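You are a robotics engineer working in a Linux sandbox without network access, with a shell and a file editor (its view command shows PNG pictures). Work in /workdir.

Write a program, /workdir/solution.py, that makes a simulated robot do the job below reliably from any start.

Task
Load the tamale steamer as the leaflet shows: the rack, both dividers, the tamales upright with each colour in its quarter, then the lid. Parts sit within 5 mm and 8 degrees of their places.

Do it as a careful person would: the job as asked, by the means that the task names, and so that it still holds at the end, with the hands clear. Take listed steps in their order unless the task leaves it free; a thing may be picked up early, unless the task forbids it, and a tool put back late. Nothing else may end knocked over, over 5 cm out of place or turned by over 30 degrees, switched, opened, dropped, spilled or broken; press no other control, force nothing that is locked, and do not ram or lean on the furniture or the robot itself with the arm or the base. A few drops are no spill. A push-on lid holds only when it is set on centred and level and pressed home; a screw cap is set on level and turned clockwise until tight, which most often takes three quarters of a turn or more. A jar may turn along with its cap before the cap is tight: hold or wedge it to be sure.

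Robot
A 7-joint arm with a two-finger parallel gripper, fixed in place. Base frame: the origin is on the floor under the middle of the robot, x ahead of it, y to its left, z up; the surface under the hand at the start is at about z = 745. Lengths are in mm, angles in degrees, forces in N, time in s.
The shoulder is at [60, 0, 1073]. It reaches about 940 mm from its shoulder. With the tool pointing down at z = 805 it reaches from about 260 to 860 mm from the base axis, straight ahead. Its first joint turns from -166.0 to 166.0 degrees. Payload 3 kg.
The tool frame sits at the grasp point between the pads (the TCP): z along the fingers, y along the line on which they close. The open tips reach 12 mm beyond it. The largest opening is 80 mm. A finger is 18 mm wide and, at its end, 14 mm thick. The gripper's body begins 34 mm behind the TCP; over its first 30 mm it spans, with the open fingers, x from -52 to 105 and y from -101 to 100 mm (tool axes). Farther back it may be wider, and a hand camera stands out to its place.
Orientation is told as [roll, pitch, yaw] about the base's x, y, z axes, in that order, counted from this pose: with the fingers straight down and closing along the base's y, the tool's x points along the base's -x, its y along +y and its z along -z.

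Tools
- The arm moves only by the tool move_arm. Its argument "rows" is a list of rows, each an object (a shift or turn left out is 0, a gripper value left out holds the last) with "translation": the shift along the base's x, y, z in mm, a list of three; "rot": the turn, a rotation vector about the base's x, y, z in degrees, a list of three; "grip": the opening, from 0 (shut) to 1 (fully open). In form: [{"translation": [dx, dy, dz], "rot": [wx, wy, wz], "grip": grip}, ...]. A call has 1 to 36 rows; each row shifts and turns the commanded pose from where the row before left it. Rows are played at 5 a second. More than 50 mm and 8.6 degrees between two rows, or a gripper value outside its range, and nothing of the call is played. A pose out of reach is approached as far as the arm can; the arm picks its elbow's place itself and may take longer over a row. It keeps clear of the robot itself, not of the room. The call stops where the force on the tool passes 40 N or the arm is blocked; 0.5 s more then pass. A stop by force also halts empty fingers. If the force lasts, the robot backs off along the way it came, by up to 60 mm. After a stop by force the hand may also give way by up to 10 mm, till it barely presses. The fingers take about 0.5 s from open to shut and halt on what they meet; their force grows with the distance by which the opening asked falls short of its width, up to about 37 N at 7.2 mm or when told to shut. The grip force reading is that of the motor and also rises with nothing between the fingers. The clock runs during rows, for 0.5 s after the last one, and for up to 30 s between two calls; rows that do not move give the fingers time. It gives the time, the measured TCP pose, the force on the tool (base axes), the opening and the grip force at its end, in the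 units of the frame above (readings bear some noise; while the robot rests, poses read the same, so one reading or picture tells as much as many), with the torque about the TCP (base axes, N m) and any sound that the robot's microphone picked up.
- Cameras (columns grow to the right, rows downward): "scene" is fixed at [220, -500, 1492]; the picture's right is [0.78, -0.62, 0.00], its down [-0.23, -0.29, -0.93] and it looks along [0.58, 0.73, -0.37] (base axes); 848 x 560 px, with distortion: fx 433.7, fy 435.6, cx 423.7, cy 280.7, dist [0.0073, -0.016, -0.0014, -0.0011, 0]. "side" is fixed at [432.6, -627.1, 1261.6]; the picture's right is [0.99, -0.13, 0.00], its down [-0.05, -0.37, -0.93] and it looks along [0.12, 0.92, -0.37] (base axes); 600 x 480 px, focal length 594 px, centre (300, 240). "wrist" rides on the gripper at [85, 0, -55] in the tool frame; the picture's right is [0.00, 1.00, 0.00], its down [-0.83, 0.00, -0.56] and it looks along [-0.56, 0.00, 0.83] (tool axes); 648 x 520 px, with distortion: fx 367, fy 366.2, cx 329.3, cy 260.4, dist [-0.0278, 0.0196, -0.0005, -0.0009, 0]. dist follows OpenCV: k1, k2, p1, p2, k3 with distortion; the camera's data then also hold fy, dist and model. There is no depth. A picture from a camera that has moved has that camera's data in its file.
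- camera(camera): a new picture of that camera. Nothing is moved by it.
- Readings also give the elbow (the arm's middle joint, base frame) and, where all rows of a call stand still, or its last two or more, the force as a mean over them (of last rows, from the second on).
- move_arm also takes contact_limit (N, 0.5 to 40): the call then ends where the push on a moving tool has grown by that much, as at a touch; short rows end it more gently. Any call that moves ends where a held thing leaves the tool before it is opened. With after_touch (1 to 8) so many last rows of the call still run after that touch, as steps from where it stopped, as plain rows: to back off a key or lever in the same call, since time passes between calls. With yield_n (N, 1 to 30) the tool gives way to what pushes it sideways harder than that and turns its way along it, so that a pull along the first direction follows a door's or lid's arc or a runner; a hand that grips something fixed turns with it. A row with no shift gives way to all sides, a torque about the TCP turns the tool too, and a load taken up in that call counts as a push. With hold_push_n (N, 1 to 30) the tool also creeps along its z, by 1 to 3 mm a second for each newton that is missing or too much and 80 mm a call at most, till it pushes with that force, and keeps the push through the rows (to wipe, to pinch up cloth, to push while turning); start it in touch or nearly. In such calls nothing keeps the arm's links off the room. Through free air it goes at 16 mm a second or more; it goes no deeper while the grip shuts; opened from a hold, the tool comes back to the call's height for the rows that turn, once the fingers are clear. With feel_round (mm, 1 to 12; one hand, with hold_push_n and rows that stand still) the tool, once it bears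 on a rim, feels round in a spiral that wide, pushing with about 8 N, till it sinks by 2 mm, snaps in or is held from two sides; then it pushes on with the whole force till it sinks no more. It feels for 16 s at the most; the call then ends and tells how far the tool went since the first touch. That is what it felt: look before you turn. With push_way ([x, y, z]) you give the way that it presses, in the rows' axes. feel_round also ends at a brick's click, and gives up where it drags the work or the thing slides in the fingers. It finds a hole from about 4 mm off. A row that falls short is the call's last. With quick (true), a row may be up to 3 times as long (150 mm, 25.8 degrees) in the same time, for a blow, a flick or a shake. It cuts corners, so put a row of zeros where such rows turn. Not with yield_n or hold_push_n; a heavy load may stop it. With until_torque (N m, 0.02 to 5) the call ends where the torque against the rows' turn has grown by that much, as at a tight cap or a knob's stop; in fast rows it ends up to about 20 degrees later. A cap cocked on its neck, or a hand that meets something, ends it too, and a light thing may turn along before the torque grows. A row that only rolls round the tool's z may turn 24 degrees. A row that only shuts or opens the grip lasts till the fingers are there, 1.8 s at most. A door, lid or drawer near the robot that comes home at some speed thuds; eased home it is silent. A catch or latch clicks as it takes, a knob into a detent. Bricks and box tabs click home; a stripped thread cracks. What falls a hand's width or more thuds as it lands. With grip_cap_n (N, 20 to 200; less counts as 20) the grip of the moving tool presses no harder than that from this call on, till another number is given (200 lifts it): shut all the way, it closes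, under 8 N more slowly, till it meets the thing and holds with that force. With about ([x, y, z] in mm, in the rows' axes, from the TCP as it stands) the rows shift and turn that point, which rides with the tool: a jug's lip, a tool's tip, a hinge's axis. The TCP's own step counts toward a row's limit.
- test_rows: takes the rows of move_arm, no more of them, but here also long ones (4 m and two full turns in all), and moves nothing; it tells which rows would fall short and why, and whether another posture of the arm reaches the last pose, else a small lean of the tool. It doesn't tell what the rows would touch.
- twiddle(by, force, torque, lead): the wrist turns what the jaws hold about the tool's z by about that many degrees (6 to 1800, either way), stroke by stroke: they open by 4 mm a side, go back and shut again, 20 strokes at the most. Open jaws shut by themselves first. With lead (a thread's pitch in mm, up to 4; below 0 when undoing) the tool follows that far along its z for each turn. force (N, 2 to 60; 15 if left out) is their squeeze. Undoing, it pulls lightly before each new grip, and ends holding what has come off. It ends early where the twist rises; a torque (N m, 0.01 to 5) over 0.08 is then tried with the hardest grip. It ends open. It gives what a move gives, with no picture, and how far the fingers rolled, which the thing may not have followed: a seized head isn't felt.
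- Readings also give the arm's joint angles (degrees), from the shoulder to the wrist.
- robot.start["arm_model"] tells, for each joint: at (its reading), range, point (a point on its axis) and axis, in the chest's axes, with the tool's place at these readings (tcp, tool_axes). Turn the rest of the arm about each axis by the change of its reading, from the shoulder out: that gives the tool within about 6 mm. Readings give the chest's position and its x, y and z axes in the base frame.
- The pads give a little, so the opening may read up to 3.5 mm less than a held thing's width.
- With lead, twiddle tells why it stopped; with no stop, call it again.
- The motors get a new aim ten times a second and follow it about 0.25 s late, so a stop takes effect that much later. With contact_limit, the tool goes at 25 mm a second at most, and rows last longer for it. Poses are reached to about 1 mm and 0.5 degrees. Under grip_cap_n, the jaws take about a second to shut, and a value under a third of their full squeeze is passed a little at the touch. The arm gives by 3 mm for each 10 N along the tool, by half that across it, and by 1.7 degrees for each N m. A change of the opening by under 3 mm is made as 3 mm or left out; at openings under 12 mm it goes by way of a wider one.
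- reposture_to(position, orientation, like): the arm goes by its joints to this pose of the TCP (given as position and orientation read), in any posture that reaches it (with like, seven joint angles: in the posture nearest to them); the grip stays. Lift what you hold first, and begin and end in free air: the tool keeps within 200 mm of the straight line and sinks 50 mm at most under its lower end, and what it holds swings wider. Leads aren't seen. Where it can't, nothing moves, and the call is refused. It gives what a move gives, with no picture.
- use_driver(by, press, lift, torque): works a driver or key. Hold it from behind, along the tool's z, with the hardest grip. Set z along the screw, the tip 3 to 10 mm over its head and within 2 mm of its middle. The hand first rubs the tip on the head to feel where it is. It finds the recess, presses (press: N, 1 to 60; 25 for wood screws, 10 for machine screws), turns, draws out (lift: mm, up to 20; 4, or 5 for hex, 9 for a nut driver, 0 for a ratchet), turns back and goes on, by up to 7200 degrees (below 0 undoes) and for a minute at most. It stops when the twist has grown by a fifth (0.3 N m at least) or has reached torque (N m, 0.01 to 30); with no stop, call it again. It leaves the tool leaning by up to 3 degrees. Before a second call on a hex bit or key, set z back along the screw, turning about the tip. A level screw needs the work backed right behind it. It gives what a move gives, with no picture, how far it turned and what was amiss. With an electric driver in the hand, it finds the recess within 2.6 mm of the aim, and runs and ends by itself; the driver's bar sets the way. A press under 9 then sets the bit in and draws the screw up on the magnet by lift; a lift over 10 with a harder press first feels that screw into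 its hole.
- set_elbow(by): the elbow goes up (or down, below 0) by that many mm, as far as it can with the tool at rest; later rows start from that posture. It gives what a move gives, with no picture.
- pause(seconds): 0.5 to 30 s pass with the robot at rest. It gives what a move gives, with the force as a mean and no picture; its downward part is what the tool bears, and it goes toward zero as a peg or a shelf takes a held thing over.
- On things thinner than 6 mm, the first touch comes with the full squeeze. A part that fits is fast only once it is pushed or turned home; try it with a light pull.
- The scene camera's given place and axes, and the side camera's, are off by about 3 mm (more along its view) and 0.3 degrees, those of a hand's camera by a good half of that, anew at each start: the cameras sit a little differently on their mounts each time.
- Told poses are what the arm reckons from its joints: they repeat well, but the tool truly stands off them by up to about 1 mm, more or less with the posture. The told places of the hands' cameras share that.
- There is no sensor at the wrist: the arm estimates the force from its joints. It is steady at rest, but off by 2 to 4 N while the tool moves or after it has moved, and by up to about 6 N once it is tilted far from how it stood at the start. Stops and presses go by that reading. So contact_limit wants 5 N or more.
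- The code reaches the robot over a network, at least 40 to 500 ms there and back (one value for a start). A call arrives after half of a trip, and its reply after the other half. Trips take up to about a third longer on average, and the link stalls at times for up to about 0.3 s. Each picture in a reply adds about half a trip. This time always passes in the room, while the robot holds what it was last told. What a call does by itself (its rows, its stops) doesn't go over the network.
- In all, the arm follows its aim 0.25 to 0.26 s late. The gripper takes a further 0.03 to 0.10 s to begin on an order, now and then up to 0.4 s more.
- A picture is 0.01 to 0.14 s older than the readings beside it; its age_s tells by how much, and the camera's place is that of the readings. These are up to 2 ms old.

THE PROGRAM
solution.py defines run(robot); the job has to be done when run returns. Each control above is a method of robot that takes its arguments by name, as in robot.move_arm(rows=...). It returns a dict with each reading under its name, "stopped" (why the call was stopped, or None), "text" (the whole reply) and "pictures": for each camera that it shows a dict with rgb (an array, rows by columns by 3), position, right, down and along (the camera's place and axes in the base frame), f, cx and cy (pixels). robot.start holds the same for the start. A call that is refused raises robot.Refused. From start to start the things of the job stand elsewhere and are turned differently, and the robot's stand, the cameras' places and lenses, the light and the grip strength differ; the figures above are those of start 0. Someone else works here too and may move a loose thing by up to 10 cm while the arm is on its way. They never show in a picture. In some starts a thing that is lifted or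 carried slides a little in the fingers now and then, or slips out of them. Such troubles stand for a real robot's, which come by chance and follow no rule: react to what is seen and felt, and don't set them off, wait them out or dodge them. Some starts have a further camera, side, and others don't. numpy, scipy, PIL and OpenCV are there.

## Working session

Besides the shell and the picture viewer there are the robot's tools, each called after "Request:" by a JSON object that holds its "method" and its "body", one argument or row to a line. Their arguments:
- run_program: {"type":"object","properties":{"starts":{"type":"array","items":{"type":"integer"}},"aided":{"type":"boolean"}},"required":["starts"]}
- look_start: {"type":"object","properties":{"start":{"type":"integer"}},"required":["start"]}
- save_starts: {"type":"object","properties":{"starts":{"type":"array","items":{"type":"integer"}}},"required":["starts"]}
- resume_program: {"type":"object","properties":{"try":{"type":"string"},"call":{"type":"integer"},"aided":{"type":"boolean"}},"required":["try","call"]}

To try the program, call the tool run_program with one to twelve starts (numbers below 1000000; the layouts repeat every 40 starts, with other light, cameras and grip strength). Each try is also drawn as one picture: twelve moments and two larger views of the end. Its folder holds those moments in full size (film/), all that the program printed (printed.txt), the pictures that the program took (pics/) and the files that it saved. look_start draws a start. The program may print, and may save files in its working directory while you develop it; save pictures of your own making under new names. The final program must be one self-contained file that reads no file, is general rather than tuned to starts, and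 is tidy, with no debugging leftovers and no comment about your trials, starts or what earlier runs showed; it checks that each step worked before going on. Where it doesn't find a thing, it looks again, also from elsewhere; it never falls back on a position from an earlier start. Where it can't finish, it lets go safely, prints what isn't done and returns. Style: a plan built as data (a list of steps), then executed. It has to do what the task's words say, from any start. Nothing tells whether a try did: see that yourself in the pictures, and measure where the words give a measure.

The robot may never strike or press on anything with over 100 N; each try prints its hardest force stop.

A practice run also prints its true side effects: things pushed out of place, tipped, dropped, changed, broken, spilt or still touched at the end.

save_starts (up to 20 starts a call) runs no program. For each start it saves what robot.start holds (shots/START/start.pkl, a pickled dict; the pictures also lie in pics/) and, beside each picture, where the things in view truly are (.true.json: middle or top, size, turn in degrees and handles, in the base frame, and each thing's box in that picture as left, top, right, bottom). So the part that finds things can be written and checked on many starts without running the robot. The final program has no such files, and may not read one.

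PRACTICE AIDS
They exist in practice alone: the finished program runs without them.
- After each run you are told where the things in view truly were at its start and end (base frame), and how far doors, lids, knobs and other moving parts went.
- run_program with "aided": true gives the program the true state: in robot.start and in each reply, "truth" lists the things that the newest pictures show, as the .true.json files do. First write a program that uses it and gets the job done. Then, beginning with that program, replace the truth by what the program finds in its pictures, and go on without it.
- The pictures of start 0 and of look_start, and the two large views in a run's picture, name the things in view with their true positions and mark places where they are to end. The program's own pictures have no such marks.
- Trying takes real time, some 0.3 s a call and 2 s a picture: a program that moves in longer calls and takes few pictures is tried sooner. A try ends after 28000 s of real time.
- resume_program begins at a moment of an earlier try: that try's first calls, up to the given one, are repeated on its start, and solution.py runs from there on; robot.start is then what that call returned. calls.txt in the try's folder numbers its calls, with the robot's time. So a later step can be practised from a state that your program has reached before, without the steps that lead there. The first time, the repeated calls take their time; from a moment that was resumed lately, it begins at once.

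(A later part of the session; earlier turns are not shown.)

Request:
{"method": "run_program", "body": {
  "starts": [71,31,8,16,18,20,22,24,35,36],
  "aided": true
}}

```text
start 71: the program ran to its end; ended at 594 s after 332 calls; force stops 0; side effects: none; picture: runs/036_start71/film.png
truly, at the start (base frame, mm): small tamale pot middle [463.0, 336.0, 821.0], turned -45.0 degrees; steamer rack middle [116.0, 496.0, 786.0], turned 147.0 degrees; lower divider middle [279.0, 626.0, 799.0], turned -45.0 degrees; upper divider middle [315.0, 661.0, 799.0], turned -45.0 degrees; frozen green tamale middle [414.0, 482.0, 804.0], turned -10.0 degrees; frozen green tamale middle [509.0, 195.0, 804.0], turned 40.0 degrees; frozen red tamale middle [183.0, 357.0, 795.0], turned -172.0 degrees; frozen red tamale middle [397.0, 554.0, 804.0], turned 126.0 degrees; frozen pink tamale middle [605.0, 245.0, 804.0], turned -45.0 degrees; frozen pink tamale middle [321.0, 427.0, 804.0], turned -45.0 degrees; frozen yellow tamale middle [644.0, 302.0, 804.0], turned 81.0 degrees; frozen yellow tamale middle [486.0, 15.0, 763.0], turned 136.0 degrees; glass steamer lid middle [704.0, 153.0, 777.0], turned 39.0 degrees; blue board middle [463.0, 336.0, 760.0], turned -45.0 degrees
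truly, at the end (base frame, mm): small tamale pot middle [463.0, 336.0, 821.0], turned -45.0 degrees; steamer rack middle [463.0, 338.0, 794.0], turned 136.0 degrees; lower divider middle [463.0, 337.0, 827.0], turned -44.0 degrees; upper divider middle [462.0, 337.0, 827.0], turned -134.0 degrees; frozen green tamale middle [518.0, 358.0, 832.0], turned -43.0 degrees; frozen green tamale middle [519.0, 314.0, 832.0], turned 49.0 degrees; frozen red tamale middle [485.0, 392.0, 832.0], turned -127.0 degrees; frozen red tamale middle [441.0, 391.0, 832.0], turned -146.0 degrees; frozen pink tamale middle [407.0, 315.0, 832.0], turned -125.0 degrees; frozen pink tamale middle [407.0, 359.0, 832.0], turned -44.0 degrees; frozen yellow tamale middle [441.0, 280.0, 832.0], turned 133.0 degrees; frozen yellow tamale middle [486.0, 280.0, 832.0], turned 87.0 degrees; glass steamer lid middle [462.0, 335.0, 905.0], turned 39.0 degrees; blue board middle [463.0, 336.0, 760.0], turned -45.0 degrees; steamer leaflet middle [723.0, 570.0, 878.0], turned -29.0 degrees
The steamer is loaded.

start 31: the program ran to its end; ended at 807 s after 436 calls; force stops 0; side effects: none; picture: runs/036_start31/film.png
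truly, at the start (base frame, mm): small tamale pot middle [463.0, 336.0, 821.0], turned -45.0 degrees; steamer rack middle [116.0, 496.0, 786.0], turned 147.0 degrees; lower divider middle [279.0, 626.0, 799.0], turned -45.0 degrees; upper divider middle [315.0, 661.0, 799.0], turned -45.0 degrees; frozen green tamale middle [414.0, 482.0, 804.0], turned -10.0 degrees; frozen green tamale middle [509.0, 195.0, 804.0], turned 40.0 degrees; frozen red tamale middle [183.0, 357.0, 795.0], turned -172.0 degrees; frozen red tamale middle [397.0, 554.0, 804.0], turned 126.0 degrees; frozen pink tamale middle [605.0, 245.0, 804.0], turned -45.0 degrees; frozen pink tamale middle [321.0, 427.0, 804.0], turned -45.0 degrees; frozen yellow tamale middle [644.0, 302.0, 804.0], turned 81.0 degrees; frozen yellow tamale middle [486.0, 15.0, 763.0], turned 136.0 degrees; glass steamer lid middle [704.0, 153.0, 777.0], turned 39.0 degrees; blue board middle [463.0, 336.0, 760.0], turned -45.0 degrees
truly, at the end (base frame, mm): small tamale pot middle [463.0, 336.0, 821.0], turned -45.0 degrees; steamer rack middle [464.0, 334.0, 794.0], turned 135.0 degrees; lower divider middle [464.0, 334.0, 827.0], turned -45.0 degrees; upper divider middle [464.0, 334.0, 827.0], turned -135.0 degrees; frozen green tamale middle [519.0, 356.0, 832.0], turned -37.0 degrees; frozen green tamale middle [518.0, 313.0, 832.0], turned 49.0 degrees; frozen red tamale middle [485.0, 389.0, 832.0], turned -139.0 degrees; frozen red tamale middle [443.0, 391.0, 832.0], turned -150.0 degrees; frozen pink tamale middle [407.0, 313.0, 832.0], turned -111.0 degrees; frozen pink tamale middle [407.0, 359.0, 832.0], turned -51.0 degrees; frozen yellow tamale middle [441.0, 280.0, 832.0], turned 133.0 degrees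; frozen yellow tamale middle [485.0, 279.0, 832.0], turned 84.0 degrees; glass steamer lid middle [463.0, 334.0, 905.0], turned 24.0 degrees; blue board middle [463.0, 336.0, 760.0], turned -45.0 degrees; steamer leaflet middle [723.0, 570.0, 878.0], turned -29.0 degrees
stand the first yellow tamale in: the yellow tamale does not sit in its place
stand the first yellow tamale in: the yellow tamale is not in sight
stand the second yellow tamale in: the yellow tamale does not sit in its place
The steamer is loaded.

start 8: the program ran to its end; ended at 384 s after 185 calls; force stops 0; side effects: none; picture: runs/036_start8/film.png
truly, at the start (base frame, mm): small tamale pot middle [463.0, 265.0, 821.0], turned -45.0 degrees; steamer rack middle [146.0, 420.0, 790.0], turned 158.0 degrees; lower divider middle [279.0, 555.0, 799.0], turned -45.0 degrees; upper divider middle [315.0, 590.0, 799.0], turned -45.0 degrees; frozen green tamale middle [430.0, 629.0, 795.0], turned -19.0 degrees; frozen green tamale middle [756.0, 166.0, 804.0], turned -40.0 degrees; frozen red tamale middle [205.0, 227.0, 763.0], turned -44.0 degrees; frozen red tamale middle [446.0, 479.0, 804.0], turned -164.0 degrees; frozen pink tamale middle [525.0, 140.0, 804.0], turned 25.0 degrees; frozen pink tamale middle [321.0, 356.0, 804.0], turned -45.0 degrees; frozen yellow tamale middle [600.0, 208.0, 804.0], turned 111.0 degrees; frozen yellow tamale middle [561.0, -41.0, 804.0], turned -91.0 degrees; glass steamer lid middle [693.0, 35.0, 777.0], turned -45.0 degrees; blue board middle [463.0, 265.0, 760.0], turned -45.0 degrees
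truly, at the end (base frame, mm): small tamale pot middle [463.0, 265.0, 821.0], turned -45.0 degrees; steamer rack middle [463.0, 265.0, 794.0], turned 135.0 degrees; lower divider middle [244.0, 518.0, 766.0], turned -45.0 degrees; upper divider middle [315.0, 590.0, 799.0], turned -45.0 degrees; frozen green tamale middle [430.0, 629.0, 795.0], turned -19.0 degrees; frozen green tamale middle [756.0, 166.0, 804.0], turned -40.0 degrees; frozen red tamale middle [205.0, 227.0, 763.0], turned -44.0 degrees; frozen red tamale middle [446.0, 479.0, 804.0], turned -164.0 degrees; frozen pink tamale middle [525.0, 140.0, 804.0], turned 25.0 degrees; frozen pink tamale middle [321.0, 356.0, 804.0], turned -45.0 degrees; frozen yellow tamale middle [600.0, 208.0, 804.0], turned 111.0 degrees; frozen yellow tamale middle [561.0, -41.0, 804.0], turned -91.0 degrees; glass steamer lid middle [693.0, 35.0, 777.0], turned -45.0 degrees; blue board middle [463.0, 265.0, 760.0], turned -45.0 degrees
put the lower divider in: the lower divider slipped out of the fingers
put the lower divider in: the fingers missed the lower divider
put the lower divider in: the fingers missed the lower divider
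put the lower divider in: the fingers missed the lower divider
put the lower divider in: the fingers missed the lower divider
put the lower divider in: the fingers missed the lower divider
Not done: put the lower divider in; put the upper divider in; centre the rack and the dividers; stand the first green tamale in; stand the second green tamale in; stand the first red tamale in; stand the second red tamale in; stand the first pink tamale in; stand the second pink tamale in; stand the first yellow tamale in; stand the second yellow tamale in; check all the tamales; put the lid on

start 16: the program ran to its end; ended at 726 s after 405 calls; force stops 0; side effects: none; picture: runs/036_start16/film.png
truly, at the start (base frame, mm): small tamale pot middle [429.0, 300.0, 821.0], turned -44.0 degrees; steamer rack middle [99.0, 463.0, 786.0], turned -41.0 degrees; lower divider middle [241.0, 587.0, 799.0], turned -44.0 degrees; upper divider middle [275.0, 623.0, 799.0], turned -44.0 degrees; frozen green tamale middle [285.0, 471.0, 804.0], turned 51.0 degrees; frozen green tamale middle [470.0, 135.0, 804.0], turned -144.0 degrees; frozen red tamale middle [144.0, 269.0, 763.0], turned 139.0 degrees; frozen red tamale middle [426.0, 503.0, 804.0], turned 54.0 degrees; frozen pink tamale middle [556.0, 245.0, 804.0], turned -120.0 degrees; frozen pink tamale middle [265.0, 409.0, 804.0], turned -8.0 degrees; frozen yellow tamale middle [535.0, 6.0, 804.0], turned 9.0 degrees; frozen yellow tamale middle [638.0, 287.0, 804.0], turned -34.0 degrees; glass steamer lid middle [662.0, 73.0, 777.0], turned -44.0 degrees; blue board middle [429.0, 300.0, 760.0], turned -44.0 degrees
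truly, at the end (base frame, mm): small tamale pot middle [429.0, 299.0, 821.0], turned -44.0 degrees; steamer rack middle [427.0, 300.0, 794.0], turned -44.0 degrees; lower divider middle [427.0, 300.0, 827.0], turned -44.0 degrees; upper divider middle [428.0, 300.0, 827.0], turned -134.0 degrees; frozen green tamale middle [486.0, 322.0, 832.0], turned 49.0 degrees; frozen green tamale middle [485.0, 279.0, 832.0], turned -78.0 degrees; frozen red tamale middle [407.0, 354.0, 832.0], turned -33.0 degrees; frozen red tamale middle [451.0, 356.0, 832.0], turned 97.0 degrees; frozen pink tamale middle [373.0, 278.0, 832.0], turned -74.0 degrees; frozen pink tamale middle [372.0, 323.0, 832.0], turned -21.0 degrees; frozen yellow tamale middle [408.0, 243.0, 832.0], turned 42.0 degrees; frozen yellow tamale middle [451.0, 243.0, 832.0], turned 52.0 degrees; glass steamer lid middle [430.0, 298.0, 905.0], turned -59.0 degrees; blue board middle [429.0, 300.0, 760.0], turned -44.0 degrees; steamer leaflet middle [640.0, 567.0, 878.0], turned -56.0 degrees
stand the first pink tamale in: the pink tamale slipped out of the fingers
stand the first pink tamale in: the pink tamale slipped out of the fingers
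The steamer is loaded.

start 18: the program ran to its end; ended at 666 s after 368 calls; force stops 0; side effects: none; picture: runs/036_start18/film.png
truly, at the start (base frame, mm): small tamale pot middle [465.0, 416.0, 821.0], turned -44.0 degrees; steamer rack middle [154.0, 565.0, 790.0], turned 105.0 degrees; lower divider middle [278.0, 704.0, 799.0], turned -44.0 degrees; upper divider middle [313.0, 739.0, 799.0], turned -44.0 degrees; frozen green tamale middle [435.0, 579.0, 804.0], turned -165.0 degrees; frozen green tamale middle [525.0, 234.0, 804.0], turned -155.0 degrees; frozen red tamale middle [292.0, 307.0, 795.0], turned 130.0 degrees; frozen red tamale middle [414.0, 766.0, 795.0], turned 97.0 degrees; frozen pink tamale middle [632.0, 305.0, 804.0], turned 48.0 degrees; frozen pink tamale middle [322.0, 506.0, 804.0], turned -44.0 degrees; frozen yellow tamale middle [436.0, 136.0, 763.0], turned 137.0 degrees; frozen yellow tamale middle [629.0, 390.0, 804.0], turned -96.0 degrees; glass steamer lid middle [696.0, 188.0, 777.0], turned -44.0 degrees
truly, at the end (base frame, mm): small tamale pot middle [465.0, 416.0, 821.0], turned -44.0 degrees; steamer rack middle [465.0, 415.0, 794.0], turned 135.0 degrees; lower divider middle [465.0, 415.0, 827.0], turned -45.0 degrees; upper divider middle [466.0, 415.0, 827.0], turned -135.0 degrees; frozen green tamale middle [520.0, 436.0, 832.0], turned 177.0 degrees; frozen green tamale middle [521.0, 394.0, 832.0], turned 142.0 degrees; frozen red tamale middle [487.0, 471.0, 832.0], turned 164.0 degrees; frozen red tamale middle [443.0, 472.0, 832.0], turned -172.0 degrees; frozen pink tamale middle [409.0, 395.0, 832.0], turned 75.0 degrees; frozen pink tamale middle [409.0,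 438.0, 832.0], turned -45.0 degrees; frozen yellow tamale middle [488.0, 360.0, 832.0], turned 32.0 degrees; frozen yellow tamale middle [442.0, 360.0, 832.0], turned -147.0 degrees; glass steamer lid middle [465.0, 414.0, 905.0], turned -59.0 degrees; blue board middle [465.0, 416.0, 760.0], turned -44.0 degrees; steamer leaflet middle [664.0, 610.0, 878.0], turned -46.0 degrees
The steamer is loaded.

start 20: the program ran to its end; ended at 738 s after 396 calls; force stops 0; side effects: none; picture: runs/036_start20/film.png
truly, at the start (base frame, mm): small tamale pot middle [463.0, 281.0, 821.0], turned -61.0 degrees; steamer rack middle [131.0, 476.0, 786.0], turned -23.0 degrees; lower divider middle [313.0, 605.0, 799.0], turned -46.0 degrees; upper divider middle [349.0, 639.0, 799.0], turned -46.0 degrees; frozen green tamale middle [403.0, 455.0, 804.0], turned -46.0 degrees; frozen green tamale middle [580.0, 167.0, 804.0], turned -46.0 degrees; frozen red tamale middle [201.0, 302.0, 764.0], turned -45.0 degrees; frozen red tamale middle [328.0, 503.0, 804.0], turned 22.0 degrees; frozen pink tamale middle [706.0, 286.0, 804.0], turned 100.0 degrees; frozen pink tamale middle [351.0, 405.0, 804.0], turned -46.0 degrees; frozen yellow tamale middle [551.0, 111.0, 804.0], turned 11.0 degrees; frozen yellow tamale middle [826.0, 277.0, 763.0], turned -45.0 degrees; glass steamer lid middle [690.0, 30.0, 777.0], turned -127.0 degrees
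truly, at the end (base frame, mm): small tamale pot middle [463.0, 281.0, 821.0], turned -61.0 degrees; steamer rack middle [465.0, 282.0, 794.0], turned -61.0 degrees; lower divider middle [464.0, 281.0, 827.0], turned -61.0 degrees; upper divider middle [463.0, 281.0, 827.0], turned -152.0 degrees; frozen green tamale middle [523.0, 286.0, 832.0], turned -80.0 degrees; frozen green tamale middle [511.0, 244.0, 832.0], turned -18.0 degrees; frozen red tamale middle [458.0, 341.0, 832.0], turned -141.0 degrees; frozen red tamale middle [500.0, 327.0, 832.0], turned 56.0 degrees; frozen pink tamale middle [403.0, 276.0, 832.0], turned 98.0 degrees; frozen pink tamale middle [415.0, 319.0, 832.0], turned -53.0 degrees; frozen yellow tamale middle [426.0, 234.0, 832.0], turned 3.0 degrees; frozen yellow tamale middle [469.0, 222.0, 832.0], turned 93.0 degrees; glass steamer lid middle [463.0, 281.0, 905.0], turned -129.0 degrees; blue board middle [491.0, 311.0, 760.0], turned -46.0 degrees; steamer leaflet middle [711.0, 592.0, 878.0], turned -51.0 degrees
The steamer is loaded.

start 22: the program ran to its end; ended at 783 s after 395 calls; force stops 0; side effects: none; picture: runs/036_start22/film.png
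truly, at the start (base frame, mm): small tamale pot middle [569.0, 371.0, 821.0], turned -45.0 degrees; steamer rack middle [262.0, 627.0, 786.0], turned -39.0 degrees; lower divider middle [386.0, 661.0, 799.0], turned -45.0 degrees; upper divider middle [421.0, 696.0, 799.0], turned -45.0 degrees; frozen green tamale middle [480.0, 537.0, 804.0], turned -53.0 degrees; frozen green tamale middle [645.0, 175.0, 804.0], turned 106.0 degrees; frozen red tamale middle [240.0, 390.0, 764.0], turned -47.0 degrees; frozen red tamale middle [561.0, 546.0, 804.0], turned -123.0 degrees; frozen pink tamale middle [697.0, 298.0, 804.0], turned 172.0 degrees; frozen pink tamale middle [427.0, 462.0, 804.0], turned -45.0 degrees; frozen yellow tamale middle [561.0, 66.0, 764.0], turned -45.0 degrees; frozen yellow tamale middle [785.0, 324.0, 804.0], turned -77.0 degrees; glass steamer lid middle [799.0, 141.0, 777.0], turned -45.0 degrees
truly, at the end (base frame, mm): small tamale pot middle [569.0, 371.0, 821.0], turned -45.0 degrees; steamer rack middle [570.0, 370.0, 794.0], turned -45.0 degrees; lower divider middle [570.0, 370.0, 827.0], turned -45.0 degrees; upper divider middle [571.0, 370.0, 827.0], turned -135.0 degrees; frozen green tamale middle [625.0, 393.0, 832.0], turned -85.0 degrees; frozen green tamale middle [625.0, 347.0, 832.0], turned 178.0 degrees; frozen red tamale middle [548.0, 427.0, 832.0], turned -95.0 degrees; frozen red tamale middle [593.0, 427.0, 832.0], turned -174.0 degrees; frozen pink tamale middle [513.0, 350.0, 832.0], turned -146.0 degrees; frozen pink tamale middle [515.0, 393.0, 832.0], turned -51.0 degrees; frozen yellow tamale middle [591.0, 315.0, 832.0], turned 146.0 degrees; frozen yellow tamale middle [548.0, 315.0, 832.0], turned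 -71.0 degrees; glass steamer lid middle [571.0, 371.0, 905.0], turned -30.0 degrees; blue board middle [569.0, 371.0, 760.0], turned -45.0 degrees; steamer leaflet middle [726.0, 632.0, 878.0], turned -47.0 degrees
The steamer is loaded.

start 24: the program ran to its end; ended at 701 s after 377 calls; force stops 0; side effects: none; picture: runs/036_start24/film.png
truly, at the start (base frame, mm): small tamale pot middle [540.0, 328.0, 821.0], turned -46.0 degrees; steamer rack middle [266.0, 529.0, 790.0], turned -46.0 degrees; lower divider middle [359.0, 620.0, 799.0], turned -46.0 degrees; upper divider middle [395.0, 655.0, 799.0], turned -46.0 degrees; frozen green tamale middle [409.0, 502.0, 804.0], turned -132.0 degrees; frozen green tamale middle [734.0, 276.0, 804.0], turned 75.0 degrees; frozen red tamale middle [285.0, 270.0, 763.0], turned -43.0 degrees; frozen red tamale middle [492.0, 536.0, 804.0], turned 55.0 degrees; frozen pink tamale middle [632.0, 200.0, 804.0], turned -125.0 degrees; frozen pink tamale middle [399.0, 421.0, 804.0], turned -46.0 degrees; frozen yellow tamale middle [622.0, 51.0, 804.0], turned 120.0 degrees; frozen yellow tamale middle [831.0, 231.0, 804.0], turned 177.0 degrees; glass steamer lid middle [767.0, 95.0, 777.0], turned -46.0 degrees; blue board middle [540.0, 328.0, 760.0], turned -46.0 degrees
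truly, at the end (base frame, mm): small tamale pot middle [540.0, 328.0, 821.0], turned -46.0 degrees; steamer rack middle [538.0, 327.0, 794.0], turned -46.0 degrees; lower divider middle [538.0, 327.0, 827.0], turned -46.0 degrees; upper divider middle [539.0, 327.0, 827.0], turned -135.0 degrees; frozen green tamale middle [595.0, 305.0, 832.0], turned -165.0 degrees; frozen green tamale middle [595.0, 351.0, 832.0], turned 86.0 degrees; frozen red tamale middle [518.0, 384.0, 832.0], turned -179.0 degrees; frozen red tamale middle [561.0, 383.0, 832.0], turned 111.0 degrees; frozen pink tamale middle [485.0, 307.0, 832.0], turned -174.0 degrees; frozen pink tamale middle [484.0, 350.0, 832.0], turned -49.0 degrees; frozen yellow tamale middle [516.0, 272.0, 832.0], turned 170.0 degrees; frozen yellow tamale middle [561.0, 272.0, 832.0], turned -85.0 degrees; glass steamer lid middle [539.0, 327.0, 905.0], turned -31.0 degrees; blue board middle [540.0, 328.0, 760.0], turned -46.0 degrees; steamer leaflet middle [792.0, 539.0, 878.0], turned -39.0 degrees
The steamer is loaded.

start 35: the program ran to its end; ended at 688 s after 354 calls; force stops 0; side effects: none; picture: runs/036_start35/film.png
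truly, at the start (base frame, mm): small tamale pot middle [477.0, 349.0, 821.0], turned 128.0 degrees; steamer rack middle [156.0, 612.0, 786.0], turned -31.0 degrees; lower divider middle [315.0, 661.0, 799.0], turned -45.0 degrees; upper divider middle [350.0, 696.0, 799.0], turned -45.0 degrees; frozen green tamale middle [402.0, 534.0, 804.0], turned -74.0 degrees; frozen green tamale middle [564.0, 116.0, 804.0], turned 140.0 degrees; frozen red tamale middle [286.0, 454.0, 804.0], turned 79.0 degrees; frozen red tamale middle [471.0, 564.0, 804.0], turned -23.0 degrees; frozen pink tamale middle [581.0, 216.0, 804.0], turned 22.0 degrees; frozen pink tamale middle [331.0, 495.0, 804.0], turned 137.0 degrees; frozen yellow tamale middle [836.0, 349.0, 763.0], turned -46.0 degrees; frozen yellow tamale middle [656.0, 418.0, 804.0], turned 134.0 degrees; glass steamer lid middle [728.0, 141.0, 777.0], turned -45.0 degrees
truly, at the end (base frame, mm): small tamale pot middle [477.0, 349.0, 821.0], turned 128.0 degrees; steamer rack middle [476.0, 349.0, 794.0], turned -52.0 degrees; lower divider middle [477.0, 350.0, 827.0], turned -52.0 degrees; upper divider middle [477.0, 351.0, 827.0], turned -143.0 degrees; frozen green tamale middle [536.0, 363.0, 832.0], turned -99.0 degrees; frozen green tamale middle [530.0, 320.0, 832.0], turned 82.0 degrees; frozen red tamale middle [506.0, 401.0, 832.0], turned 114.0 degrees; frozen red tamale middle [463.0, 406.0, 832.0], turned 56.0 degrees; frozen pink tamale middle [425.0, 379.0, 832.0], turned 104.0 degrees; frozen pink tamale middle [419.0, 334.0, 832.0], turned 154.0 degrees; frozen yellow tamale middle [492.0, 290.0, 832.0], turned -31.0 degrees; frozen yellow tamale middle [448.0, 296.0, 832.0], turned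 148.0 degrees; glass steamer lid middle [478.0, 348.0, 905.0], turned -38.0 degrees; blue board middle [499.0, 371.0, 760.0], turned -45.0 degrees; steamer leaflet middle [682.0, 647.0, 878.0], turned -45.0 degrees
The steamer is loaded.

start 36: the program ran to its end; ended at 644 s after 348 calls; force stops 0; side effects: none; picture: runs/036_start36/film.png
truly, at the start (base frame, mm): small tamale pot middle [476.0, 22.0, 821.0], turned 98.0 degrees; steamer rack middle [386.0, 382.0, 786.0], turned 125.0 degrees; lower divider middle [590.0, 345.0, 799.0], turned -90.0 degrees; upper divider middle [640.0, 345.0, 799.0], turned -90.0 degrees; frozen green tamale middle [551.0, 175.0, 804.0], turned -90.0 degrees; frozen green tamale middle [443.0, -169.0, 804.0], turned 89.0 degrees; frozen red tamale middle [373.0, 172.0, 804.0], turned 92.0 degrees; frozen red tamale middle [649.0, 210.0, 804.0], turned 105.0 degrees; frozen pink tamale middle [513.0, -130.0, 804.0], turned -110.0 degrees; frozen pink tamale middle [479.0, 175.0, 804.0], turned -90.0 degrees; frozen yellow tamale middle [294.0, -197.0, 763.0], turned 87.0 degrees; frozen yellow tamale middle [637.0, -160.0, 804.0], turned -116.0 degrees; glass steamer lid middle [486.0, -338.0, 777.0], turned 177.0 degrees; blue board middle [515.0, 10.0, 760.0], turned -90.0 degrees
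truly, at the end (base frame, mm): small tamale pot middle [476.0, 22.0, 821.0], turned 99.0 degrees; steamer rack middle [475.0, 24.0, 794.0], turned 98.0 degrees; lower divider middle [475.0, 24.0, 827.0], turned -82.0 degrees; upper divider middle [475.0, 24.0, 827.0], turned -172.0 degrees; frozen green tamale middle [534.0, 6.0, 832.0], turned -117.0 degrees; frozen green tamale middle [508.0, -29.0, 832.0], turned 13.0 degrees; frozen red tamale middle [527.0, 54.0, 832.0], turned 151.0 degrees; frozen red tamale middle [491.0, 82.0, 832.0], turned -156.0 degrees; frozen pink tamale middle [420.0, 38.0, 832.0], turned 150.0 degrees; frozen pink tamale middle [444.0, 75.0, 832.0], turned -9.0 degrees; frozen yellow tamale middle [461.0, -36.0, 832.0], turned 18.0 degrees; frozen yellow tamale middle [425.0, -10.0, 832.0], turned -71.0 degrees; glass steamer lid middle [476.0, 22.0, 905.0], turned -174.0 degrees; blue board middle [515.0, 10.0, 760.0], turned -90.0 degrees; steamer leaflet middle [819.0, -38.0, 878.0], turned -94.0 degrees
The steamer is loaded.
```

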